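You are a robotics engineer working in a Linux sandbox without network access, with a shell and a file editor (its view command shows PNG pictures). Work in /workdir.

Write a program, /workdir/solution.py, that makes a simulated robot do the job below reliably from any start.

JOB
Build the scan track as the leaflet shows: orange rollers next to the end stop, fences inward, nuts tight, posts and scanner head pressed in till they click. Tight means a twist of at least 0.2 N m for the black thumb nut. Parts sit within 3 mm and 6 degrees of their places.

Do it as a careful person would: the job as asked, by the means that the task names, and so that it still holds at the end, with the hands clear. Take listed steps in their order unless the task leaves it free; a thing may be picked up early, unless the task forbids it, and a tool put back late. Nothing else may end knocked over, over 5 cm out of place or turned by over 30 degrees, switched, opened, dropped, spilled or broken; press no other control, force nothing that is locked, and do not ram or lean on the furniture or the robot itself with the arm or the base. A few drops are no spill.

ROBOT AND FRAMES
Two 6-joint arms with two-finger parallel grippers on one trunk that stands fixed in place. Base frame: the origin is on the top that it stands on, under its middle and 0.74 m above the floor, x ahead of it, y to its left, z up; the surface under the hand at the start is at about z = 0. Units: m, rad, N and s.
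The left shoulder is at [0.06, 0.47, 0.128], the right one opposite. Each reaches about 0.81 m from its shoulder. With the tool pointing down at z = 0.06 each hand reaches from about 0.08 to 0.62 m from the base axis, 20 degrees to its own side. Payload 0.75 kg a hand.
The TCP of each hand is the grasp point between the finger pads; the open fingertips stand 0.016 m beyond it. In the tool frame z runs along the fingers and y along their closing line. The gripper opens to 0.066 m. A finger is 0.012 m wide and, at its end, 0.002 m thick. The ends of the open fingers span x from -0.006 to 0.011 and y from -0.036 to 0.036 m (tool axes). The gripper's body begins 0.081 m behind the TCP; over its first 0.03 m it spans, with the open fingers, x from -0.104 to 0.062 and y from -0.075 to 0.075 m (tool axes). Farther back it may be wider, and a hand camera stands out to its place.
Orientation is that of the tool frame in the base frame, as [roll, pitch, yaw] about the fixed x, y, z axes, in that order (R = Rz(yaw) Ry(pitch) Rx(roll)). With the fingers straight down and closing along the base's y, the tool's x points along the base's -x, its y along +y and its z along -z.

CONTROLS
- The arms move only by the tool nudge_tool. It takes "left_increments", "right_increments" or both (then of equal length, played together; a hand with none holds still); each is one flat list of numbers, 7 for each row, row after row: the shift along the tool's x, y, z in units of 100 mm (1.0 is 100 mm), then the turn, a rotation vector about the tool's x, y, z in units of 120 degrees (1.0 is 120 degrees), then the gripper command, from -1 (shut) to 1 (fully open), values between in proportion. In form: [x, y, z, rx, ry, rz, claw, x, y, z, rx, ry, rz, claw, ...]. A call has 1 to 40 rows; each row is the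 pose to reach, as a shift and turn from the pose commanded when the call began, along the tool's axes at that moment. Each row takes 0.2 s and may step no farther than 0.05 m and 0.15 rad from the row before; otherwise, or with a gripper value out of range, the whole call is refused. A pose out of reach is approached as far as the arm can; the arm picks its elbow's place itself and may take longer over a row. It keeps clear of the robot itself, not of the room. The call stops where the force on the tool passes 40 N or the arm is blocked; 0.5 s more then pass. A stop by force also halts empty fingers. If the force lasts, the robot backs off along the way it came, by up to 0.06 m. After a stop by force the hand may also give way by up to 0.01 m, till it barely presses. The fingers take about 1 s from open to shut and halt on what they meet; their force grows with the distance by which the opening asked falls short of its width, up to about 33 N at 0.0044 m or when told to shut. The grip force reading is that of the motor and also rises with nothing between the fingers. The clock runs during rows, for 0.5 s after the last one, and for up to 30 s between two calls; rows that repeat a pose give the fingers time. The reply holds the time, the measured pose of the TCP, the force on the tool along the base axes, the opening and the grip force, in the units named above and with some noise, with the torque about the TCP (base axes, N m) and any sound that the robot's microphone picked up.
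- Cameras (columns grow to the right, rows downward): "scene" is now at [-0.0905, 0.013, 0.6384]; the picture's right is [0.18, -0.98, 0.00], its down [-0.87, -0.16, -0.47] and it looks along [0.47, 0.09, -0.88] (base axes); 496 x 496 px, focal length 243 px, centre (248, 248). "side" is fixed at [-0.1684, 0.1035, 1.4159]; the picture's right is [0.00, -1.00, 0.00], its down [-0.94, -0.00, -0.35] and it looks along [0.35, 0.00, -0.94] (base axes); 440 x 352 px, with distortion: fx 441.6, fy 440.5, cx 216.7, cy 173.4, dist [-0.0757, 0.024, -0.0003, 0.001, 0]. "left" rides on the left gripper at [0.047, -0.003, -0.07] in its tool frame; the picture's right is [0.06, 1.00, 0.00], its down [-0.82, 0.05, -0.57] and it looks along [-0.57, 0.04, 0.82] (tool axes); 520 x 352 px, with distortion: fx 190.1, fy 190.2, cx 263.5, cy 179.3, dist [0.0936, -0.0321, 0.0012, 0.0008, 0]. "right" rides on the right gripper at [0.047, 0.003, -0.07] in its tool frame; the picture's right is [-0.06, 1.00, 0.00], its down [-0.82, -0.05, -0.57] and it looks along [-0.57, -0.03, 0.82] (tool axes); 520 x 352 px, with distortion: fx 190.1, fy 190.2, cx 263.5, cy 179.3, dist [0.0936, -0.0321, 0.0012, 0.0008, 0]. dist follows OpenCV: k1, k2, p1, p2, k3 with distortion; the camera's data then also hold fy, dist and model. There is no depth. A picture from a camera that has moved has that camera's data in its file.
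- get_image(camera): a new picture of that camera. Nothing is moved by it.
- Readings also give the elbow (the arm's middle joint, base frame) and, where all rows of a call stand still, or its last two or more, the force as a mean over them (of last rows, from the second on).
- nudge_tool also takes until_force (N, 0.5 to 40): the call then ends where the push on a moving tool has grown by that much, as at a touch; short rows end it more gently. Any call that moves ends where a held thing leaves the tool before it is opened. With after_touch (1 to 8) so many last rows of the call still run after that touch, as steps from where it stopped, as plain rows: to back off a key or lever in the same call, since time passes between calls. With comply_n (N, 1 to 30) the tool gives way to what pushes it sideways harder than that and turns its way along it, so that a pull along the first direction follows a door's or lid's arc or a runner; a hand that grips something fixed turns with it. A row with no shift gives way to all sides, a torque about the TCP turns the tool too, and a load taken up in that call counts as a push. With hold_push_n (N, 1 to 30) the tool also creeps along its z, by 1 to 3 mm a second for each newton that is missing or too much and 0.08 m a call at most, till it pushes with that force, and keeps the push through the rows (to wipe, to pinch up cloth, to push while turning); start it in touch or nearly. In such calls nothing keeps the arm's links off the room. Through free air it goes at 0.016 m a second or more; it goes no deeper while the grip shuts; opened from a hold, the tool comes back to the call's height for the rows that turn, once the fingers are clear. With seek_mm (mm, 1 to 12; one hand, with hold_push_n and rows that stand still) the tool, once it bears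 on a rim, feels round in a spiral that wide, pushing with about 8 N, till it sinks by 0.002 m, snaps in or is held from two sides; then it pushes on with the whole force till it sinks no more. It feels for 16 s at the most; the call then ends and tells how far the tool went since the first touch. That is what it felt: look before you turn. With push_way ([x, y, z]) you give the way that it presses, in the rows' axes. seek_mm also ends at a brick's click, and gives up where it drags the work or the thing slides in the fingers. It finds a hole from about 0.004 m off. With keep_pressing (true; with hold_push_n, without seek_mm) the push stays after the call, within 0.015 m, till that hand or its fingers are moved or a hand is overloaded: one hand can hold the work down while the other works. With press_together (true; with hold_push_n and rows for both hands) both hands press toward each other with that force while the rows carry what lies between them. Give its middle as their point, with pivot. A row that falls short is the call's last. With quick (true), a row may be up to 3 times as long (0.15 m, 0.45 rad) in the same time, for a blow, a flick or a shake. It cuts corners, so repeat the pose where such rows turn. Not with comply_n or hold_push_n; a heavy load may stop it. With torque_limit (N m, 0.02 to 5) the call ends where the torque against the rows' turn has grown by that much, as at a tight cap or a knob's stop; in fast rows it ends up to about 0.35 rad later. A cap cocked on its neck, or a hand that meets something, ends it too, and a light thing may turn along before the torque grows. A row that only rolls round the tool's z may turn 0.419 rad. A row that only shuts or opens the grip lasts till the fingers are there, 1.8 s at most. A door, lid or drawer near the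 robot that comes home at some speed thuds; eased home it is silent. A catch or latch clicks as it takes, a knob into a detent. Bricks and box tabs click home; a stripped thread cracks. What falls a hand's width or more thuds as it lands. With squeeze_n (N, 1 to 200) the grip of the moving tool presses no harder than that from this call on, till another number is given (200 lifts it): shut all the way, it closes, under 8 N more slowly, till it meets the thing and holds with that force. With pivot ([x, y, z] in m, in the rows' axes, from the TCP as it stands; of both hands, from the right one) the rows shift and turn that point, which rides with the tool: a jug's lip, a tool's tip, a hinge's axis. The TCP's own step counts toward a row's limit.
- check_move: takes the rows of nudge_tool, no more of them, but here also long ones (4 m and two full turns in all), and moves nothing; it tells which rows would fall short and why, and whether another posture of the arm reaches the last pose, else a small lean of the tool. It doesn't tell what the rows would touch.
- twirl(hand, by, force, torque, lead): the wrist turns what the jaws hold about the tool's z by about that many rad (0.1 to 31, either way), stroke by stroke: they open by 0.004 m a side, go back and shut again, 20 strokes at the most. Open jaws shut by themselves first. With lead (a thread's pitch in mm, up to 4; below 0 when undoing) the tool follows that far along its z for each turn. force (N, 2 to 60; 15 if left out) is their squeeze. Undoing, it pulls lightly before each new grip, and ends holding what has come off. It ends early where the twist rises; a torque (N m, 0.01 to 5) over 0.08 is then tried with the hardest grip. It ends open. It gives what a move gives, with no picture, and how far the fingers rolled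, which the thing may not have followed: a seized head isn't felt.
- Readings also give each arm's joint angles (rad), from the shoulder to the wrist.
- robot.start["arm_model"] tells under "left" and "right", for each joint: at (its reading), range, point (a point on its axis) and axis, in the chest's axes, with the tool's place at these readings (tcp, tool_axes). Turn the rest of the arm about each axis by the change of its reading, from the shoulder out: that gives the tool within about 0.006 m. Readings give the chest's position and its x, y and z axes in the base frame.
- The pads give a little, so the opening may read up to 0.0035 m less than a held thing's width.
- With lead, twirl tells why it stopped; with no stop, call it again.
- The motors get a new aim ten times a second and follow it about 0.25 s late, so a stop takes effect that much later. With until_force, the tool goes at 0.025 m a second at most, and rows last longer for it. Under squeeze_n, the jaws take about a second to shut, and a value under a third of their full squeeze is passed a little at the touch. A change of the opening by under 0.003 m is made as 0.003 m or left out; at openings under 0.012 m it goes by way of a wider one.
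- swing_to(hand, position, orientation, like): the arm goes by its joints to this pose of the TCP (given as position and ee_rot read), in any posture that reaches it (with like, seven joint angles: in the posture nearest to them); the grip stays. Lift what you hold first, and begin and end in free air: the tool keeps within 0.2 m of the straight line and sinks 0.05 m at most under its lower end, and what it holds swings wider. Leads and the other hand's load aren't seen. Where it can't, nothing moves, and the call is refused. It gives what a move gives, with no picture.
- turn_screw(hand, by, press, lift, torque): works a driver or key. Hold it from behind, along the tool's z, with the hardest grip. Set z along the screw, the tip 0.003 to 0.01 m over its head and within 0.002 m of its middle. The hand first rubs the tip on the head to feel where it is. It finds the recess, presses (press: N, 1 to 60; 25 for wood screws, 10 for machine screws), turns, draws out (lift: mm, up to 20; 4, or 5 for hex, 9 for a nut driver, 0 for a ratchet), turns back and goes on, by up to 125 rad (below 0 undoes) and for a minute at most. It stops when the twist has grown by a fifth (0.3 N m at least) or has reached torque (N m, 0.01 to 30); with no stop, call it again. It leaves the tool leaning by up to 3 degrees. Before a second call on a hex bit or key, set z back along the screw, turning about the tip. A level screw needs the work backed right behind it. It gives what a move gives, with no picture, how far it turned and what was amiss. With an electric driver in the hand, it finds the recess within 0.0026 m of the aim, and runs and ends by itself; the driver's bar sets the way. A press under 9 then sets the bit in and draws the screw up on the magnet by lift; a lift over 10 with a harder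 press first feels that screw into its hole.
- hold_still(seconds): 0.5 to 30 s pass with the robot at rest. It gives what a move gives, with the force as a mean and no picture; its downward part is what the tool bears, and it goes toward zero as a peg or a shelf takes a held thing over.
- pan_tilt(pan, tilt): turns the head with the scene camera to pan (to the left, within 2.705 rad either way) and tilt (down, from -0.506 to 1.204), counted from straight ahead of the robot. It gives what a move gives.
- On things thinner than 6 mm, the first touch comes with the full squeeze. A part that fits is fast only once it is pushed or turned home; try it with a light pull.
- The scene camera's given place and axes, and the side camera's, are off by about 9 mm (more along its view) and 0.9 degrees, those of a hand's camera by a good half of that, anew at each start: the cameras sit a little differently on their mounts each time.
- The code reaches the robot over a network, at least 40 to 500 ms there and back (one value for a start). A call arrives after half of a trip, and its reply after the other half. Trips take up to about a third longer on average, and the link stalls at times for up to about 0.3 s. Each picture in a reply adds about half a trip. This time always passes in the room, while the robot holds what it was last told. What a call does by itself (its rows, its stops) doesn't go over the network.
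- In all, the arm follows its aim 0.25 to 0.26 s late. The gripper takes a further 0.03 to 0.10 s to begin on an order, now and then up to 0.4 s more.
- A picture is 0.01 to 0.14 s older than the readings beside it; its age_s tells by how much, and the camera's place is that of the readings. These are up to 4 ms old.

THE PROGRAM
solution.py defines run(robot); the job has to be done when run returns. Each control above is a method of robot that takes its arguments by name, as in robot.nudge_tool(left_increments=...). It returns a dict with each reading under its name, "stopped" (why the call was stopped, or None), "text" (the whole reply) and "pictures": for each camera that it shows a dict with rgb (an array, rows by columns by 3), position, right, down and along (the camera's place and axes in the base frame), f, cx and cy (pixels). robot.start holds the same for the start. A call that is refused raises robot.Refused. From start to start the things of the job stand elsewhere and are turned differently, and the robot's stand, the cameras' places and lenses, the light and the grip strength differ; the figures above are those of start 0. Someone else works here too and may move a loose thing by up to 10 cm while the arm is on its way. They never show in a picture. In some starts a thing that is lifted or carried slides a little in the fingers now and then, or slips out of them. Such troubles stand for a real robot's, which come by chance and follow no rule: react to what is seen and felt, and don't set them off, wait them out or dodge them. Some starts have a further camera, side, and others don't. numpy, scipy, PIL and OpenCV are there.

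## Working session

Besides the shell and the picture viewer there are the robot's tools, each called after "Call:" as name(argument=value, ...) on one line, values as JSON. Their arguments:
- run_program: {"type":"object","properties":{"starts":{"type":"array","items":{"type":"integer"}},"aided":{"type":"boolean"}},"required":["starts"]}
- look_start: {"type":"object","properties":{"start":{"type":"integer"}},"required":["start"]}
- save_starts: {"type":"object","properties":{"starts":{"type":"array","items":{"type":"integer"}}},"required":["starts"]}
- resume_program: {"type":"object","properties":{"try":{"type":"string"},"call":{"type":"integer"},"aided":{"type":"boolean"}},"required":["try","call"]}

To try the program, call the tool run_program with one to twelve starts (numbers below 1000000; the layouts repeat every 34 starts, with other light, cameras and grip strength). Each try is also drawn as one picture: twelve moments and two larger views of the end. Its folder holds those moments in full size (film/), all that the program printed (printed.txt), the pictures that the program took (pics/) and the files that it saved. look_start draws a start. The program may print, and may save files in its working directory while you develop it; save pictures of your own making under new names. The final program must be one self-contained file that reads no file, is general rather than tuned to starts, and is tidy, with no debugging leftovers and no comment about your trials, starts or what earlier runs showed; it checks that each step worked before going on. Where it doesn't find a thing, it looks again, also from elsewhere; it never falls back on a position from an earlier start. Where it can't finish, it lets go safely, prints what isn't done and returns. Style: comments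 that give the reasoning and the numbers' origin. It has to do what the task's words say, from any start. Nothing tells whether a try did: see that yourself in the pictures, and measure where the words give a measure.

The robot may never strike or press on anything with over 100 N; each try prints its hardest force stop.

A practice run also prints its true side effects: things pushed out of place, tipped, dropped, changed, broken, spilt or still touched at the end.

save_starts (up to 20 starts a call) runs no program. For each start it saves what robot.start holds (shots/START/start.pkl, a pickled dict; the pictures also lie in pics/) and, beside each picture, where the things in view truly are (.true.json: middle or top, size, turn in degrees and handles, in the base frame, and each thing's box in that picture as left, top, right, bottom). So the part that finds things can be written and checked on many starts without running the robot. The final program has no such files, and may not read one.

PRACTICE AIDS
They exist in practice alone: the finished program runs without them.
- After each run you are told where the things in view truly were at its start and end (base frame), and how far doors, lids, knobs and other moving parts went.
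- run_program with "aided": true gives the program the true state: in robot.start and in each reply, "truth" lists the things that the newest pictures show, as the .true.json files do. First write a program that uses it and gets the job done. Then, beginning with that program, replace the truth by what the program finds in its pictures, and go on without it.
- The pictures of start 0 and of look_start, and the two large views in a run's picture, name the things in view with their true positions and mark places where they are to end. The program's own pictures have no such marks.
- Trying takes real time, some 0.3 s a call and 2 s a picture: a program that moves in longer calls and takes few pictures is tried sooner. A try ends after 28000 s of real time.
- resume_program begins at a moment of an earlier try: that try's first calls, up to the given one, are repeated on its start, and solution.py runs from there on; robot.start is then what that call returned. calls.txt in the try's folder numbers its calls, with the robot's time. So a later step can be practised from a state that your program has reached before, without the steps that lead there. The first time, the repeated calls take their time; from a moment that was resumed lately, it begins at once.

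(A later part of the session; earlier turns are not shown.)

Call:
run_program(starts=[103,104,105,107,110,111,112,114,116,118,121,125])

```text
start 103: the program ran to its end; ended at 3113 s after 1327 calls; force stops 1, the hardest at 42 N; side effects: none; picture: runs/023_start103/film.png
truly, at the start (base frame, m): track frame middle [0.227, 0.225, 0.03], turned -10.0 degrees; steel roller middle [0.278, 0.54, 0.024], turned -180.0 degrees; steel roller middle [0.368, 0.54, 0.024], turned 0.0 degrees; steel roller middle [0.416, 0.54, 0.024], turned -180.0 degrees; steel roller middle [0.506, 0.54, 0.024], turned 0.0 degrees; steel roller middle [0.554, 0.54, 0.024], turned -180.0 degrees; brake roller middle [0.322, 0.54, 0.024], turned 0.0 degrees; brake roller middle [0.46, 0.54, 0.024], turned 0.0 degrees; end stop middle [0.643, -0.113, 0.033], turned 63.0 degrees; guide rail middle [0.498, 0.202, 0.015], turned -93.0 degrees; guide rail middle [0.566, 0.255, 0.015], turned -90.0 degrees; arch beam middle [0.384, -0.1, 0.008], turned -90.0 degrees; black thumb nut middle [0.15, 0.008, 0.007], turned 91.0 degrees; black thumb nut middle [0.236, -0.045, 0.007], turned 53.0 degrees; black thumb nut middle [0.244, 0.035, 0.007], turned 98.0 degrees; black thumb nut middle [0.337, 0.025, 0.007], turned 93.0 degrees
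truly, at the end (base frame, m): track frame middle [0.227, 0.225, 0.03], turned -10.0 degrees; steel roller middle [0.213, 0.227, 0.038], turned 170.0 degrees; steel roller middle [0.165, 0.236, 0.038], turned -10.0 degrees; steel roller middle [0.118, 0.244, 0.038], turned 170.0 degrees; steel roller middle [0.071, 0.251, 0.038], turned -10.0 degrees; steel roller middle [0.259, 0.22, 0.038], turned -10.0 degrees; brake roller middle [0.354, 0.204, 0.038], turned -10.0 degrees; brake roller middle [0.307, 0.212, 0.038], turned -10.0 degrees; end stop middle [0.318, -0.067, 0.017], turned -180.0 degrees; guide rail middle [0.199, 0.152, 0.06], turned -10.0 degrees; guide rail middle [0.226, 0.302, 0.06], turned 170.0 degrees; arch beam middle [0.388, -0.107, 0.008], turned -90.0 degrees; black thumb nut middle [0.136, 0.238, 0.019], turned -108.0 degrees; black thumb nut middle [0.318, 0.132, 0.058], turned -178.0 degrees; black thumb nut middle [0.107, 0.323, 0.058], turned 80.0 degrees; black thumb nut middle [0.344, 0.282, 0.058], turned -117.0 degrees
failed ['end stop', 'nut', 'post']

start 104: the program ran to its end; ended at 1333 s after 568 calls; force stops 0; side effects: none; picture: runs/023_start104/film.png
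truly, at the start (base frame, m): track frame middle [0.331, -0.05, 0.03], turned -98.0 degrees; steel roller middle [0.278, 0.24, 0.024], turned -180.0 degrees; steel roller middle [0.368, 0.24, 0.024], turned 0.0 degrees; steel roller middle [0.416, 0.24, 0.024], turned -180.0 degrees; steel roller middle [0.506, 0.24, 0.024], turned 0.0 degrees; steel roller middle [0.554, 0.24, 0.024], turned -180.0 degrees; brake roller middle [0.322, 0.24, 0.024], turned 0.0 degrees; brake roller middle [0.46, 0.24, 0.024], turned 0.0 degrees; end stop middle [0.615, -0.461, 0.033], turned 4.0 degrees; guide rail middle [0.519, -0.088, 0.015], turned -91.0 degrees; guide rail middle [0.566, -0.045, 0.015], turned -90.0 degrees; arch beam middle [0.413, -0.557, 0.008], turned 173.0 degrees; black thumb nut middle [0.223, -0.307, 0.007], turned 161.0 degrees; black thumb nut middle [0.391, -0.366, 0.007], turned 98.0 degrees; black thumb nut middle [0.32, -0.311, 0.007], turned 74.0 degrees; black thumb nut middle [0.292, -0.388, 0.007], turned 78.0 degrees
truly, at the end (base frame, m): track frame middle [0.331, -0.05, 0.03], turned -98.0 degrees; steel roller middle [0.347, 0.059, 0.038], turned -98.0 degrees; steel roller middle [0.334, -0.036, 0.038], turned 82.0 degrees; steel roller middle [0.34, 0.012, 0.038], turned 82.0 degrees; steel roller middle [0.354, 0.106, 0.038], turned -98.0 degrees; steel roller middle [0.327, -0.084, 0.038], turned -98.0 degrees; brake roller middle [0.312, -0.178, 0.038], turned -98.0 degrees; brake roller middle [0.32, -0.131, 0.038], turned 82.0 degrees; end stop middle [0.305, -0.217, 0.04], turned 82.0 degrees; guide rail middle [0.258, -0.025, 0.06], turned -98.0 degrees; guide rail middle [0.353, -0.143, 0.067], turned -79.0 degrees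; arch beam middle [0.418, -0.187, 0.024], turned -99.0 degrees; black thumb nut middle [0.223, -0.307, 0.007], turned 161.0 degrees; black thumb nut middle [0.391, -0.366, 0.007], turned 98.0 degrees; black thumb nut middle [0.32, -0.311, 0.007], turned 74.0 degrees; black thumb nut middle [0.292, -0.388, 0.007], turned 78.0 degrees
failed ['rail', 'beam']

start 105: the program ran to its end; ended at 3234 s after 1342 calls; force stops 0; side effects: none; picture: runs/023_start105/film.png
truly, at the start (base frame, m): track frame middle [0.295, 0.048, 0.03], turned -93.0 degrees; steel roller middle [0.228, 0.34, 0.024], turned 180.0 degrees; steel roller middle [0.318, 0.34, 0.024], turned 0.0 degrees; steel roller middle [0.366, 0.34, 0.024], turned 180.0 degrees; steel roller middle [0.456, 0.34, 0.024], turned 0.0 degrees; steel roller middle [0.504, 0.34, 0.024], turned 180.0 degrees; brake roller middle [0.272, 0.34, 0.024], turned 0.0 degrees; brake roller middle [0.41, 0.34, 0.024], turned 0.0 degrees; end stop middle [0.547, -0.293, 0.033], turned -6.0 degrees; guide rail middle [0.466, 0.042, 0.015], turned -93.0 degrees; guide rail middle [0.516, 0.055, 0.015], turned -90.0 degrees; arch beam middle [0.36, -0.32, 0.008], turned -87.0 degrees; black thumb nut middle [0.217, -0.22, 0.007], turned -51.0 degrees; black thumb nut middle [0.068, -0.257, 0.007], turned 34.0 degrees; black thumb nut middle [0.265, -0.187, 0.007], turned 80.0 degrees; black thumb nut middle [0.301, -0.258, 0.007], turned -133.0 degrees
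truly, at the end (base frame, m): track frame middle [0.294, 0.048, 0.03], turned -93.0 degrees; steel roller middle [0.304, 0.206, 0.038], turned 87.0 degrees; steel roller middle [0.296, 0.062, 0.038], turned 87.0 degrees; steel roller middle [0.292, 0.015, 0.038], turned -93.0 degrees; steel roller middle [0.301, 0.158, 0.038], turned 87.0 degrees; steel roller middle [0.299, 0.11, 0.038], turned -93.0 degrees; brake roller middle [0.29, -0.033, 0.038], turned -93.0 degrees; brake roller middle [0.286, -0.081, 0.038], turned 86.0 degrees; end stop middle [0.448, -0.144, 0.01], turned -84.0 degrees; guide rail middle [0.22, 0.067, 0.06], turned -93.0 degrees; guide rail middle [0.372, 0.058, 0.06], turned 87.0 degrees; arch beam middle [0.296, 0.062, 0.155], turned 177.0 degrees; black thumb nut middle [0.279, -0.098, 0.014], turned 102.0 degrees; black thumb nut middle [0.364, -0.062, 0.058], turned 92.0 degrees; black thumb nut middle [0.226, 0.187, 0.058], turned -140.0 degrees; black thumb nut middle [0.378, 0.178, 0.058], turned -20.0 degrees
failed ['end stop', 'nut']

start 107: the program ran to its end; ended at 1750 s after 993 calls; force stops 1, the hardest at 40 N; side effects: none; picture: runs/023_start107/film.png
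truly, at the start (base frame, m): track frame middle [0.35, 0.04, 0.03], turned -90.0 degrees; steel roller middle [0.278, 0.34, 0.024], turned -180.0 degrees; steel roller middle [0.368, 0.34, 0.024], turned 0.0 degrees; steel roller middle [0.416, 0.34, 0.024], turned -180.0 degrees; steel roller middle [0.506, 0.34, 0.024], turned 0.0 degrees; steel roller middle [0.554, 0.34, 0.024], turned -180.0 degrees; brake roller middle [0.322, 0.34, 0.024], turned 0.0 degrees; brake roller middle [0.46, 0.34, 0.024], turned 0.0 degrees; end stop middle [0.6, -0.375, 0.033], turned 15.0 degrees; guide rail middle [0.148, 0.118, 0.015], turned -90.0 degrees; guide rail middle [0.555, 0.056, 0.015], turned -89.0 degrees; arch beam middle [0.408, -0.332, 0.008], turned -86.0 degrees; black thumb nut middle [0.13, -0.139, 0.007], turned -37.0 degrees; black thumb nut middle [0.187, -0.291, 0.007], turned -126.0 degrees; black thumb nut middle [0.234, -0.213, 0.007], turned 111.0 degrees; black thumb nut middle [0.345, -0.185, 0.007], turned 27.0 degrees
truly, at the end (base frame, m): track frame middle [0.348, 0.04, 0.03], turned -89.0 degrees; steel roller middle [0.348, 0.008, 0.038], turned -90.0 degrees; steel roller middle [0.348, 0.103, 0.038], turned -89.0 degrees; steel roller middle [0.348, 0.056, 0.038], turned 91.0 degrees; steel roller middle [0.346, 0.199, 0.038], turned -89.0 degrees; steel roller middle [0.347, 0.151, 0.038], turned 91.0 degrees; brake roller middle [0.349, -0.041, 0.038], turned -89.0 degrees; brake roller middle [0.349, -0.088, 0.038], turned -90.0 degrees; end stop middle [0.35, -0.129, 0.04], turned 90.0 degrees; guide rail middle [0.423, 0.056, 0.06], turned 91.0 degrees; guide rail middle [0.272, 0.054, 0.06], turned -90.0 degrees; arch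 beam middle [0.408, -0.332, 0.008], turned -86.0 degrees; black thumb nut middle [0.425, -0.064, 0.058], turned 136.0 degrees; black thumb nut middle [0.271, 0.174, 0.058], turned 173.0 degrees; black thumb nut middle [0.273, -0.066, 0.058], turned 114.0 degrees; black thumb nut middle [0.423, 0.176, 0.058], turned -78.0 degrees
failed ['post']

start 110: the program ran to its end; ended at 2376 s after 1093 calls; force stops 1, the hardest at 45 N; side effects: none; picture: runs/023_start110/film.png
truly, at the start (base frame, m): track frame middle [0.233, -0.047, 0.03], turned -94.0 degrees; steel roller middle [0.178, 0.24, 0.024], turned -180.0 degrees; steel roller middle [0.268, 0.24, 0.024], turned 0.0 degrees; steel roller middle [0.316, 0.24, 0.024], turned -180.0 degrees; steel roller middle [0.406, 0.24, 0.024], turned 0.0 degrees; steel roller middle [0.454, 0.24, 0.024], turned -180.0 degrees; brake roller middle [0.222, 0.24, 0.024], turned 0.0 degrees; brake roller middle [0.36, 0.24, 0.024], turned 0.0 degrees; end stop middle [0.498, -0.404, 0.033], turned 64.0 degrees; guide rail middle [0.406, -0.061, 0.015], turned -93.0 degrees; guide rail middle [0.462, -0.03, 0.015], turned -91.0 degrees; arch beam middle [0.343, -0.537, 0.008], turned -177.0 degrees; black thumb nut middle [0.024, -0.299, 0.007], turned 82.0 degrees; black thumb nut middle [0.135, -0.293, 0.007], turned -162.0 degrees; black thumb nut middle [0.213, -0.3, 0.007], turned -171.0 degrees; black thumb nut middle [0.305, -0.349, 0.007], turned 102.0 degrees
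truly, at the end (base frame, m): track frame middle [0.231, -0.046, 0.03], turned -94.0 degrees; steel roller middle [0.178, 0.24, 0.024], turned -180.0 degrees; steel roller middle [0.243, 0.112, 0.038], turned -94.0 degrees; steel roller middle [0.239, 0.065, 0.038], turned 86.0 degrees; steel roller middle [0.235, 0.017, 0.038], turned 86.0 degrees; steel roller middle [0.454, 0.24, 0.024], turned -180.0 degrees; brake roller middle [0.223, -0.175, 0.038], turned 86.0 degrees; brake roller middle [0.226, -0.127, 0.038], turned -94.0 degrees; end stop middle [0.219, -0.214, 0.04], turned 86.0 degrees; guide rail middle [0.156, -0.025, 0.06], turned -94.0 degrees; guide rail middle [0.308, -0.035, 0.06], turned 86.0 degrees; arch beam middle [0.231, -0.031, 0.155], turned -4.0 degrees; black thumb nut middle [0.165, 0.094, 0.058], turned -37.0 degrees; black thumb nut middle [0.148, -0.145, 0.058], turned 25.0 degrees; black thumb nut middle [0.316, 0.084, 0.058], turned 130.0 degrees; black thumb nut middle [0.3, -0.156, 0.058], turned 97.0 degrees
failed ['steel roller', 'steel roller']

start 111: the program ran to its end; ended at 1617 s after 939 calls; force stops 0; side effects: none; picture: runs/023_start111/film.png
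truly, at the start (base frame, m): track frame middle [0.241, -0.034, 0.03], turned -86.0 degrees; steel roller middle [0.178, 0.29, 0.024], turned 180.0 degrees; steel roller middle [0.268, 0.29, 0.024], turned 0.0 degrees; steel roller middle [0.316, 0.29, 0.024], turned 180.0 degrees; steel roller middle [0.406, 0.29, 0.024], turned 0.0 degrees; steel roller middle [0.454, 0.29, 0.024], turned 180.0 degrees; brake roller middle [0.222, 0.29, 0.024], turned 0.0 degrees; brake roller middle [0.36, 0.29, 0.024], turned 0.0 degrees; end stop middle [0.438, -0.316, 0.033], turned 18.0 degrees; guide rail middle [0.413, 0.005, 0.015], turned -90.0 degrees; guide rail middle [0.455, -0.056, 0.015], turned 91.0 degrees; arch beam middle [0.297, -0.396, 0.008], turned 92.0 degrees; black thumb nut middle [0.014, -0.248, 0.007], turned 156.0 degrees; black thumb nut middle [0.152, -0.381, 0.007], turned -1.0 degrees; black thumb nut middle [0.142, -0.257, 0.007], turned -86.0 degrees; black thumb nut middle [0.237, -0.307, 0.007], turned 65.0 degrees
truly, at the end (base frame, m): track frame middle [0.241, -0.034, 0.03], turned -86.0 degrees; steel roller middle [0.233, 0.076, 0.038], turned -86.0 degrees; steel roller middle [0.24, -0.019, 0.038], turned 94.0 degrees; steel roller middle [0.229, 0.124, 0.038], turned 94.0 degrees; steel roller middle [0.237, 0.028, 0.038], turned 94.0 degrees; steel roller middle [0.244, -0.067, 0.038], turned -86.0 degrees; brake roller middle [0.248, -0.115, 0.038], turned -86.0 degrees; brake roller middle [0.251, -0.163, 0.038], turned -86.0 degrees; end stop middle [0.254, -0.203, 0.04], turned 94.0 degrees; guide rail middle [0.164, -0.025, 0.06], turned -86.0 degrees; guide rail middle [0.316, -0.013, 0.06], turned 94.0 degrees;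 arch beam middle [0.297, -0.396, 0.008], turned 92.0 degrees; black thumb nut middle [0.307, 0.106, 0.058], turned 165.0 degrees; black thumb nut middle [0.173, -0.144, 0.058], turned 162.0 degrees; black thumb nut middle [0.324, -0.134, 0.058], turned 88.0 degrees; black thumb nut middle [0.156, 0.095, 0.058], turned 158.0 degrees
failed ['post']

start 112: the program ran to its end; ended at 2153 s after 1112 calls; force stops 0; side effects: none; picture: runs/023_start112/film.png
truly, at the start (base frame, m): track frame middle [0.3, 0.14, 0.03], turned -90.0 degrees; steel roller middle [0.228, 0.44, 0.024], turned -180.0 degrees; steel roller middle [0.318, 0.44, 0.024], turned 0.0 degrees; steel roller middle [0.366, 0.44, 0.024], turned -180.0 degrees; steel roller middle [0.456, 0.44, 0.024], turned 0.0 degrees; steel roller middle [0.504, 0.44, 0.024], turned -180.0 degrees; brake roller middle [0.272, 0.44, 0.024], turned 0.0 degrees; brake roller middle [0.41, 0.44, 0.024], turned 0.0 degrees; end stop middle [0.483, -0.22, 0.033], turned 6.0 degrees; guide rail middle [0.462, 0.117, 0.015], turned -93.0 degrees; guide rail middle [0.516, 0.155, 0.015], turned -90.0 degrees; arch beam middle [0.347, -0.23, 0.008], turned -83.0 degrees; black thumb nut middle [0.107, 0.087, 0.007], turned -141.0 degrees; black thumb nut middle [0.197, -0.11, 0.007], turned -176.0 degrees; black thumb nut middle [0.263, -0.083, 0.007], turned 97.0 degrees; black thumb nut middle [0.253, -0.221, 0.007], turned 158.0 degrees
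truly, at the end (base frame, m): track frame middle [0.3, 0.14, 0.03], turned -90.0 degrees; steel roller middle [0.301, 0.299, 0.038], turned -90.0 degrees; steel roller middle [0.301, 0.107, 0.038], turned -90.0 degrees; steel roller middle [0.3, 0.252, 0.038], turned -90.0 degrees; steel roller middle [0.3, 0.203, 0.038], turned 90.0 degrees; steel roller middle [0.3, 0.155, 0.038], turned -90.0 degrees; brake roller middle [0.3, 0.01, 0.038], turned 90.0 degrees; brake roller middle [0.436, 0.154, 0.014], turned -1.0 degrees; end stop middle [0.3, -0.028, 0.04], turned 90.0 degrees; guide rail middle [0.225, 0.155, 0.06], turned -90.0 degrees; guide rail middle [0.377, 0.154, 0.06], turned 90.0 degrees; arch beam middle [0.301, 0.154, 0.155], turned 0.0 degrees; black thumb nut middle [0.351, 0.228, 0.045], turned -31.0 degrees; black thumb nut middle [0.376, 0.035, 0.058], turned -106.0 degrees; black thumb nut middle [0.224, 0.275, 0.058], turned 148.0 degrees; black thumb nut middle [0.376, 0.275, 0.058], turned 15.0 degrees
failed ['orange roller', 'nut']

start 114: the program ran to its end; ended at 2112 s after 983 calls; force stops 2, the hardest at 48 N; side effects: track nut1 on the floor; picture: runs/023_start114/film.png
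truly, at the start (base frame, m): track frame middle [0.23, 0.007, 0.03], turned -94.0 degrees; steel roller middle [0.178, 0.29, 0.024], turned -180.0 degrees; steel roller middle [0.268, 0.29, 0.024], turned 0.0 degrees; steel roller middle [0.316, 0.29, 0.024], turned -180.0 degrees; steel roller middle [0.406, 0.29, 0.024], turned 0.0 degrees; steel roller middle [0.454, 0.29, 0.024], turned -180.0 degrees; brake roller middle [0.222, 0.29, 0.024], turned 0.0 degrees; brake roller middle [0.36, 0.29, 0.024], turned 0.0 degrees; end stop middle [0.502, -0.331, 0.033], turned -3.0 degrees; guide rail middle [0.412, 0.001, 0.015], turned -93.0 degrees; guide rail middle [0.466, 0.005, 0.015], turned -90.0 degrees; arch beam middle [0.294, -0.394, 0.008], turned -95.0 degrees; black thumb nut middle [0.025, -0.204, 0.007], turned -66.0 degrees; black thumb nut middle [-0.002, -0.32, 0.007], turned 159.0 degrees; black thumb nut middle [0.199, -0.291, 0.007], turned 73.0 degrees; black thumb nut middle [0.175, -0.369, 0.007], turned 19.0 degrees
truly, at the end (base frame, m): track frame middle [0.229, 0.007, 0.03], turned -95.0 degrees; steel roller middle [0.233, 0.07, 0.038], turned -95.0 degrees; steel roller middle [0.241, 0.165, 0.038], turned 86.0 degrees; steel roller middle [0.238, 0.117, 0.038], turned -95.0 degrees; steel roller middle [0.229, 0.022, 0.038], turned 85.0 degrees; steel roller middle [0.225, -0.026, 0.038], turned -95.0 degrees; brake roller middle [0.218, -0.122, 0.038], turned 85.0 degrees; brake roller middle [0.223, -0.074, 0.038], turned 85.0 degrees; end stop middle [0.213, -0.162, 0.04], turned 85.0 degrees; guide rail middle [0.155, 0.028, 0.06], turned -95.0 degrees; guide rail middle [0.305, 0.015, 0.06], turned 85.0 degrees; arch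 beam middle [0.294, -0.394, 0.008], turned -95.0 degrees; black thumb nut middle [0.296, -0.104, 0.058], turned 91.0 degrees; black thumb nut middle [0.144, -0.091, 0.058], turned -41.0 degrees; black thumb nut middle [0.164, 0.148, 0.058], turned 53.0 degrees; arch post middle [0.124, 0.031, 0.09], turned 144.0 degrees
failed ['nut', 'post']

start 116: the program ran to its end; ended at 2543 s after 1230 calls; force stops 0; side effects: none; picture: runs/023_start116/film.png
truly, at the start (base frame, m): track frame middle [0.346, -0.039, 0.03], turned -92.0 degrees; steel roller middle [0.278, 0.24, 0.024], turned 180.0 degrees; steel roller middle [0.368, 0.24, 0.024], turned 0.0 degrees; steel roller middle [0.416, 0.24, 0.024], turned 180.0 degrees; steel roller middle [0.506, 0.24, 0.024], turned 0.0 degrees; steel roller middle [0.554, 0.24, 0.024], turned 180.0 degrees; brake roller middle [0.322, 0.24, 0.024], turned 0.0 degrees; brake roller middle [0.46, 0.24, 0.024], turned 0.0 degrees; end stop middle [0.586, -0.369, 0.033], turned -38.0 degrees; guide rail middle [0.525, -0.024, 0.015], turned -89.0 degrees; guide rail middle [0.566, -0.045, 0.015], turned -90.0 degrees; arch beam middle [0.362, -0.533, 0.008], turned -1.0 degrees; black thumb nut middle [0.07, -0.134, 0.007], turned 27.0 degrees; black thumb nut middle [0.201, -0.371, 0.007], turned -36.0 degrees; black thumb nut middle [0.335, -0.283, 0.007], turned 62.0 degrees; black thumb nut middle [0.217, -0.272, 0.007], turned 153.0 degrees
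truly, at the end (base frame, m): track frame middle [0.346, -0.039, 0.03], turned -91.0 degrees; steel roller middle [0.345, -0.071, 0.038], turned -91.0 degrees; steel roller middle [0.347, 0.024, 0.038], turned 89.0 degrees; steel roller middle [0.35, 0.12, 0.038], turned -92.0 degrees; steel roller middle [0.349, 0.072, 0.038], turned -91.0 degrees; brake roller middle [0.345, -0.12, 0.038], turned -92.0 degrees; brake roller middle [0.341, -0.168, 0.038], turned -91.0 degrees; end stop middle [0.342, -0.207, 0.04], turned -92.0 degrees; guide rail middle [0.271, -0.021, 0.06], turned -92.0 degrees; guide rail middle [0.423, -0.025, 0.06], turned 89.0 degrees; arch beam middle [0.347, -0.023, 0.155], turned 178.0 degrees; black thumb nut middle [0.274, 0.098, 0.058], turned -52.0 degrees; black thumb nut middle [0.419, -0.146, 0.058], turned -28.0 degrees; black thumb nut middle [0.267, -0.142, 0.058], turned -106.0 degrees; black thumb nut middle [0.426, 0.094, 0.058], turned -109.0 degrees; arch post middle [0.241, -0.021, 0.09], turned 57.0 degrees
failed ['scanner head']

start 118: the program ran to its end; ended at 1721 s after 732 calls; force stops 0; side effects: none; picture: runs/023_start118/film.png
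truly, at the start (base frame, m): track frame middle [0.36, 0.159, 0.03], turned -89.0 degrees; steel roller middle [0.278, 0.44, 0.024], turned -180.0 degrees; steel roller middle [0.368, 0.44, 0.024], turned 0.0 degrees; steel roller middle [0.416, 0.44, 0.024], turned -180.0 degrees; steel roller middle [0.506, 0.44, 0.024], turned 0.0 degrees; steel roller middle [0.554, 0.44, 0.024], turned -180.0 degrees; brake roller middle [0.322, 0.44, 0.024], turned 0.0 degrees; brake roller middle [0.46, 0.44, 0.024], turned 0.0 degrees; end stop middle [0.542, -0.194, 0.033], turned 16.0 degrees; guide rail middle [0.521, 0.152, 0.015], turned -90.0 degrees; guide rail middle [0.566, 0.155, 0.015], turned -90.0 degrees; arch beam middle [0.405, -0.222, 0.008], turned -91.0 degrees; black thumb nut middle [0.159, -0.003, 0.007], turned 71.0 degrees; black thumb nut middle [0.171, -0.126, 0.007], turned -157.0 degrees; black thumb nut middle [0.251, -0.071, 0.007], turned 53.0 degrees; black thumb nut middle [0.205, -0.2, 0.007], turned -72.0 degrees
truly, at the end (base frame, m): track frame middle [0.36, 0.159, 0.03], turned -89.0 degrees; steel roller middle [0.359, 0.175, 0.038], turned -89.0 degrees; steel roller middle [0.358, 0.27, 0.038], turned 91.0 degrees; steel roller middle [0.359, 0.222, 0.038], turned -89.0 degrees; steel roller middle [0.359, 0.318, 0.038], turned -89.0 degrees; steel roller middle [0.361, 0.127, 0.038], turned 91.0 degrees; brake roller middle [0.363, 0.078, 0.038], turned -89.0 degrees; brake roller middle [0.363, 0.03, 0.038], turned 91.0 degrees; end stop middle [0.592, -0.173, 0.01], turned 17.0 degrees; guide rail middle [0.285, 0.173, 0.06], turned -89.0 degrees; guide rail middle [0.434, 0.152, 0.074], turned -89.0 degrees; arch beam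 middle [0.405, -0.222, 0.008], turned -91.0 degrees; black thumb nut middle [0.159, -0.003, 0.007], turned 71.0 degrees; black thumb nut middle [0.171, -0.126, 0.007], turned -157.0 degrees; black thumb nut middle [0.251, -0.071, 0.007], turned 53.0 degrees; black thumb nut middle [0.205, -0.2, 0.007], turned -72.0 degrees
failed ['end stop', 'rail', 'post']

start 121: the program ran to its end; ended at 2063 s after 989 calls; force stops 0; side effects: none; picture: runs/023_start121/film.png
truly, at the start (base frame, m): track frame middle [0.197, 0.223, 0.03], turned 13.0 degrees; steel roller middle [0.228, 0.49, 0.024], turned 180.0 degrees; steel roller middle [0.318, 0.49, 0.024], turned 0.0 degrees; steel roller middle [0.366, 0.49, 0.024], turned 180.0 degrees; steel roller middle [0.456, 0.49, 0.024], turned 0.0 degrees; steel roller middle [0.504, 0.49, 0.024], turned 180.0 degrees; brake roller middle [0.272, 0.49, 0.024], turned 0.0 degrees; brake roller middle [0.41, 0.49, 0.024], turned 0.0 degrees; end stop middle [0.56, -0.127, 0.033], turned 31.0 degrees; guide rail middle [0.464, 0.208, 0.015], turned -91.0 degrees; guide rail middle [0.516, 0.205, 0.015], turned -90.0 degrees; arch beam middle [0.359, -0.107, 0.008], turned -94.0 degrees; black thumb nut middle [0.199, -0.055, 0.007], turned 9.0 degrees; black thumb nut middle [0.098, -0.056, 0.007], turned -180.0 degrees; black thumb nut middle [0.293, -0.027, 0.007], turned -31.0 degrees; black thumb nut middle [0.289, -0.175, 0.007], turned -31.0 degrees
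truly, at the end (base frame, m): track frame middle [0.196, 0.225, 0.03], turned 13.0 degrees; steel roller middle [0.228, 0.23, 0.038], turned 13.0 degrees; steel roller middle [0.041, 0.189, 0.038], turned -168.0 degrees; steel roller middle [0.135, 0.21, 0.038], turned 13.0 degrees; steel roller middle [0.089, 0.199, 0.038], turned -167.0 degrees; steel roller middle [0.182, 0.22, 0.038], turned -168.0 degrees; brake roller middle [0.275, 0.242, 0.038], turned -167.0 degrees; brake roller middle [0.323, 0.251, 0.038], turned -168.0 degrees; end stop middle [0.362, 0.26, 0.04], turned -167.0 degrees; guide rail middle [0.165, 0.296, 0.06], turned -168.0 degrees; guide rail middle [0.198, 0.147, 0.06], turned 12.0 degrees; arch beam middle [0.277, 0.091, 0.046], turned 140.0 degrees; black thumb nut middle [0.048, 0.27, 0.058], turned 144.0 degrees; black thumb nut middle [0.315, 0.173, 0.058], turned 39.0 degrees; black thumb nut middle [0.282, 0.322, 0.058], turned -115.0 degrees; black thumb nut middle [0.081, 0.121, 0.058], turned 143.0 degrees
failed ['beam']

start 125: the program ran to its end; ended at 2979 s after 1348 calls; force stops 0; side effects: none; picture: runs/023_start125/film.png
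truly, at the start (base frame, m): track frame middle [0.218, -0.068, 0.03], turned 90.0 degrees; steel roller middle [0.278, 0.24, 0.024], turned 180.0 degrees; steel roller middle [0.368, 0.24, 0.024], turned 0.0 degrees; steel roller middle [0.416, 0.24, 0.024], turned 180.0 degrees; steel roller middle [0.506, 0.24, 0.024], turned 0.0 degrees; steel roller middle [0.554, 0.24, 0.024], turned 180.0 degrees; brake roller middle [0.322, 0.24, 0.024], turned 0.0 degrees; brake roller middle [0.46, 0.24, 0.024], turned 0.0 degrees; end stop middle [0.676, -0.385, 0.033], turned 94.0 degrees; guide rail middle [0.454, -0.097, 0.015], turned -87.0 degrees; guide rail middle [0.508, -0.094, 0.015], turned -90.0 degrees; arch beam middle [0.38, -0.414, 0.008], turned -92.0 degrees; black thumb nut middle [0.272, -0.325, 0.007], turned 78.0 degrees; black thumb nut middle [0.265, -0.436, 0.007], turned -87.0 degrees; black thumb nut middle [0.402, -0.197, 0.007], turned 86.0 degrees; black thumb nut middle [0.196, -0.327, 0.007], turned -154.0 degrees
truly, at the end (base frame, m): track frame middle [0.219, -0.068, 0.03], turned 90.0 degrees; steel roller middle [0.219, -0.18, 0.038], turned -90.0 degrees; steel roller middle [0.218, -0.227, 0.038], turned -90.0 degrees; steel roller middle [0.219, -0.131, 0.038], turned -90.0 degrees; steel roller middle [0.219, -0.084, 0.038], turned -90.0 degrees; steel roller middle [0.219, -0.036, 0.038], turned -90.0 degrees; brake roller middle [0.219, 0.012, 0.038], turned -90.0 degrees; brake roller middle [0.22, 0.061, 0.038], turned -90.0 degrees; end stop middle [0.384, -0.004, 0.01], turned 135.0 degrees; guide rail middle [0.143, -0.083, 0.06], turned -90.0 degrees; guide rail middle [0.294, -0.084, 0.06], turned 90.0 degrees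; arch beam middle [0.218, -0.082, 0.155], turned 0.0 degrees; black thumb nut middle [0.142, -0.203, 0.058], turned -17.0 degrees; black thumb nut middle [0.295, 0.037, 0.058], turned 52.0 degrees; black thumb nut middle [0.143, 0.037, 0.058], turned 73.0 degrees; black thumb nut middle [0.294, -0.203, 0.058], turned 22.0 degrees
failed ['end stop']
```

```bash
cd /workdir && for d in runs/023_start*; do echo "== $d"; grep -E "DROP|TROUBLE|GIVEN UP" $d/dev.log | cut -c1-150 | awk '{k=$0; sub(/^[^A-Z]*/,"",k); if (k!=p) print; p=k}' | head -40; done | cut -c1-140 | head -230
```

```text
== runs/023_start103
#66 DROP steel roller (398.3 265.5 129.5|yaw -93.6 tilt 1.6) share 0.44
#68 TROUBLE dropped
#261 DROP end stop (450.5 -26.2 221.6|yaw -36.2 tilt 1.2) share 0.48
#263 TROUBLE dropped
#295 TROUBLE the end stop is not where it was
#361 TROUBLE the end stop was not found
#361 GIVEN UP end stop
#431 TROUBLE the fingers do not get around the nut
#527 DROP nut (119.2 238.2 150.2|yaw -68.5 tilt 0.1) share 0.74
#529 TROUBLE dropped
#860 TROUBLE no hand can reach the nut as needed
#1062 TROUBLE the right arm was stopped on its way: stopped in row 27 (right hand): the force on the tool passed its limit at 42 N (the read
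#1158 TROUBLE the nut was not found
#1158 GIVEN UP nut
#1171 DROP post (421.4 155.8 160.8|yaw -54.7 tilt 6.7) share 0.44
#1173 TROUBLE dropped
#1232 TROUBLE no hand can reach the post as needed
#1326 GIVEN UP post
== runs/023_start104
#120 DROP steel roller (357.8 32.1 109.8|yaw -16.1 tilt 0.5) share 0.82
#122 TROUBLE dropped
#280 DROP end stop (615.8 -461.5 37.5|yaw -176.4 tilt 0.9) share 0.07
#282 TROUBLE dropped
#358 DROP rail (370.2 -135.5 152.1|yaw -73.2 tilt 6.8) share 0.54
#360 TROUBLE dropped
#390 TROUBLE the fingers missed the rail
#396 TROUBLE the rail is not where it was
#407 TROUBLE no hand can reach the rail as needed
#412 GIVEN UP rail
#507 DROP beam (435.3 -181.5 220.3|yaw 121.1 tilt 3.5) share 0.76
#509 TROUBLE dropped
#517 TROUBLE no hand can reach the beam as needed
#567 GIVEN UP beam
== runs/023_start105
#212 DROP orange roller (318.7 263.0 130.2|yaw -69.6 tilt 1.1) share 0.29
#214 TROUBLE dropped
#263 DROP end stop (430.5 -163.2 176.0|yaw -51.9 tilt 1.1) share 0.56
#265 TROUBLE dropped
#281 TROUBLE the fingers missed the end stop
#287 TROUBLE the end stop is not where it was
#313 GIVEN UP end stop
#603 DROP nut (316.2 -107.0 91.2|yaw 140.8 tilt 0.3) share 0.73
#605 TROUBLE dropped
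#824 TROUBLE no hand can reach the nut as needed
#957 TROUBLE the nut was not found
#962 TROUBLE no hand can reach the nut as needed
#1080 TROUBLE the nut was not found
#1080 GIVEN UP nut
#1138 DROP post (442.5 -303.6 110.7|yaw 74.1 tilt 1.5) share 0.20
#1140 TROUBLE dropped
#1156 TROUBLE no hand can reach the post as needed
#1220 TROUBLE the fingers missed the post's pin
== runs/023_start107
#218 DROP orange roller (387.7 16.3 114.2|yaw -11.9 tilt 3.4) share 0.82
#220 TROUBLE dropped
#467 DROP nut (247.4 -188.0 97.9|yaw 101.8 tilt 0.1) share 0.23
#469 TROUBLE dropped
#668 TROUBLE the hand does not come to rest around a nut
#682 TROUBLE the fingers do not get around the nut
#813 DROP post (476.9 -333.2 226.4|yaw 76.4 tilt 0.4) share 0.22
#815 TROUBLE dropped
#925 TROUBLE the post did not click
#960 TROUBLE the fingers do not get around the post
#988 GIVEN UP post
== runs/023_start110
#68 TROUBLE the fingers do not get around the steel roller
#89 TROUBLE the steel roller is not where it was
#104 TROUBLE the fingers do not get around the steel roller
#125 GIVEN UP steel roller
#141 TROUBLE the fingers do not get around the steel roller
#209 GIVEN UP steel roller
#215 TROUBLE the steel roller is not where it was
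#335 DROP orange roller (360.3 246.6 95.1|yaw -89.9 tilt 0.6) share 0.10
#337 TROUBLE dropped
#586 DROP nut (257.0 -119.4 174.4|yaw 81.7 tilt 0.9) share 0.45
#588 TROUBLE dropped
#1011 DROP beam (407.4 -355.7 232.7|yaw 1.1 tilt 0.5) share 0.52
#1013 TROUBLE dropped
== runs/023_start111
#190 DROP orange roller (249.6 232.0 125.2|yaw -79.1 tilt 2.3) share 0.20
#192 TROUBLE dropped
#377 DROP nut (81.3 -117.4 140.1|yaw 121.7 tilt 5.2) share 0.34
#379 TROUBLE dropped
#400 TROUBLE no clear way for the left arm
#835 DROP post (190.3 -58.3 228.1|yaw -22.5 tilt 0.0) share 0.72
#837 TROUBLE dropped
#892 TROUBLE no hand can reach the post as needed
#938 GIVEN UP post
== runs/023_start112
#188 DROP orange roller (387.3 109.1 105.9|yaw -23.4 tilt 0.4) share 0.72
#190 TROUBLE dropped
#225 TROUBLE no hand can reach the orange roller as needed
#291 GIVEN UP orange roller
#337 TROUBLE the fingers do not get around the rail
#380 DROP rail (525.5 147.8 40.4|yaw -90.0 tilt 5.5) share 0.05
#382 TROUBLE dropped
#392 TROUBLE the rail is not where it was
#446 DROP nut (351.3 232.9 112.3|yaw 72.3 tilt 0.1) share 0.82
#448 TROUBLE dropped
#793 TROUBLE no hand can reach the nut as needed
#841 TROUBLE the nut is not where it was
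#868 TROUBLE no hand can reach the nut as needed
#868 GIVEN UP nut
#976 DROP beam (153.1 -44.8 47.3|yaw 119.9 tilt 1.0) share 0.97
#978 TROUBLE dropped
#1024 DROP scanner head (355.2 74.3 218.0|yaw 89.0 tilt 10.3) share 0.79
#1026 TROUBLE dropped
== runs/023_start114
#222 DROP orange roller (360.1 289.2 103.5|yaw -88.6 tilt 0.5) share 0.11
#224 TROUBLE dropped
#355 DROP nut (2.4 -275.4 103.0|yaw 73.2 tilt 2.6) share 0.16
#357 TROUBLE dropped
#429 TROUBLE the nut was not found
#497 GIVEN UP nut
#850 DROP post (366.7 -390.0 58.7|yaw -14.9 tilt 0.4) share 0.01
#852 TROUBLE dropped
#890 TROUBLE no hand can reach the post as needed
#933 TROUBLE the left arm was stopped on its way: stopped in row 7 (left hand): the force on the tool passed its limit at 40 N (the readings
#961 TROUBLE the left arm was stopped on its way: stopped in row 22 (left hand): the force on the tool passed its limit at 48 N (the reading
#982 TROUBLE no hand can reach the post as needed
#982 GIVEN UP post
== runs/023_start116
#139 DROP steel roller (447.3 147.2 132.3|yaw -48.6 tilt 0.7) share 0.50
#141 TROUBLE dropped
#363 TROUBLE no clear way for the right arm
#656 DROP nut (241.8 -338.9 137.4|yaw 35.8 tilt 1.5) share 0.32
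#658 TROUBLE dropped
#756 TROUBLE the nut is not where it was
#860 DROP post (474.2 -442.5 199.1|yaw -0.1 tilt 0.1) share 0.18
#862 TROUBLE dropped
#1025 TROUBLE the right arm was stopped on its way: stopped in row 5 (right hand): the held thing left the tool; the commanded pose is now t
#1044 TROUBLE the right arm was stopped on its way: stopped in row 11 (right hand): the held thing left the tool; the commanded pose is now 
#1090 DROP scanner head (345.7 -25.3 234.3|yaw 58.6 tilt 0.8) share 0.95
#1092 TROUBLE dropped
#1169 TROUBLE the scanner head was not found
#1229 GIVEN UP scanner head
== runs/023_start118
#165 DROP steel roller (362.0 316.8 102.6|yaw -0.3 tilt 0.4) share 0.88
#167 TROUBLE dropped
#269 DROP end stop (550.9 -193.0 52.2|yaw -164.3 tilt 2.9) share 0.07
#271 TROUBLE dropped
#328 TROUBLE the end stop was not found
#362 TROUBLE the fingers missed the end stop
#372 TROUBLE the end stop is not where it was
#416 TROUBLE the end stop does not stay put
#416 GIVEN UP end stop
#464 DROP rail (452.2 158.4 212.3|yaw 89.4 tilt 13.8) share 0.80
#466 TROUBLE dropped
#484 TROUBLE the fingers do not get around the rail
#585 TROUBLE the left arm cannot reach on in a straight line
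#585 GIVEN UP rail
#616 DROP post (336.3 107.5 142.4|yaw 76.4 tilt 1.0) share 0.68
#618 TROUBLE dropped
#692 TROUBLE no hand can reach the post as needed
#731 GIVEN UP post
== runs/023_start121
#116 DROP steel roller (478.5 421.1 100.7|yaw 68.5 tilt 1.3) share 0.21
#118 TROUBLE dropped
#458 DROP nut (102.0 -53.3 25.3|yaw 9.4 tilt 1.6) share 0.03
#460 TROUBLE dropped
#474 TROUBLE the nut is not where it was
#848 DROP beam (220.0 115.0 210.8|yaw -32.9 tilt 14.5) share 0.78
#850 TROUBLE dropped
#913 TROUBLE the beam is not where it was
#988 TROUBLE the beam was not found
#988 GIVEN UP beam
== runs/023_start125
#67 DROP steel roller (556.4 211.9 92.8|yaw -86.3 tilt 1.1) share 0.12
#69 TROUBLE dropped
#171 TROUBLE no hand can reach the steel roller as needed
#296 DROP end stop (453.6 18.7 285.4|yaw -88.0 tilt 21.3) share 0.61
#298 TROUBLE dropped
#324 TROUBLE the end stop is not where it was
#372 TROUBLE the fingers missed the end stop
#378 TROUBLE the end stop is not where it was
#426 GIVEN UP end stop
#437 DROP rail (225.7 -57.6 115.7|yaw -89.6 tilt 0.9) share 0.73
#439 TROUBLE dropped
#629 TROUBLE the rail does not go into its place
#669 TROUBLE setting down the right arm cannot reach on in a straight line
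#882 DROP nut (216.1 -303.8 126.1|yaw -40.7 tilt 1.1) share 0.22
#884 TROUBLE dropped
#1284 DROP scanner head (308.2 -129.4 231.5|yaw 136.1 tilt 0.4) share 0.79
#1286 TROUBLE dropped
```

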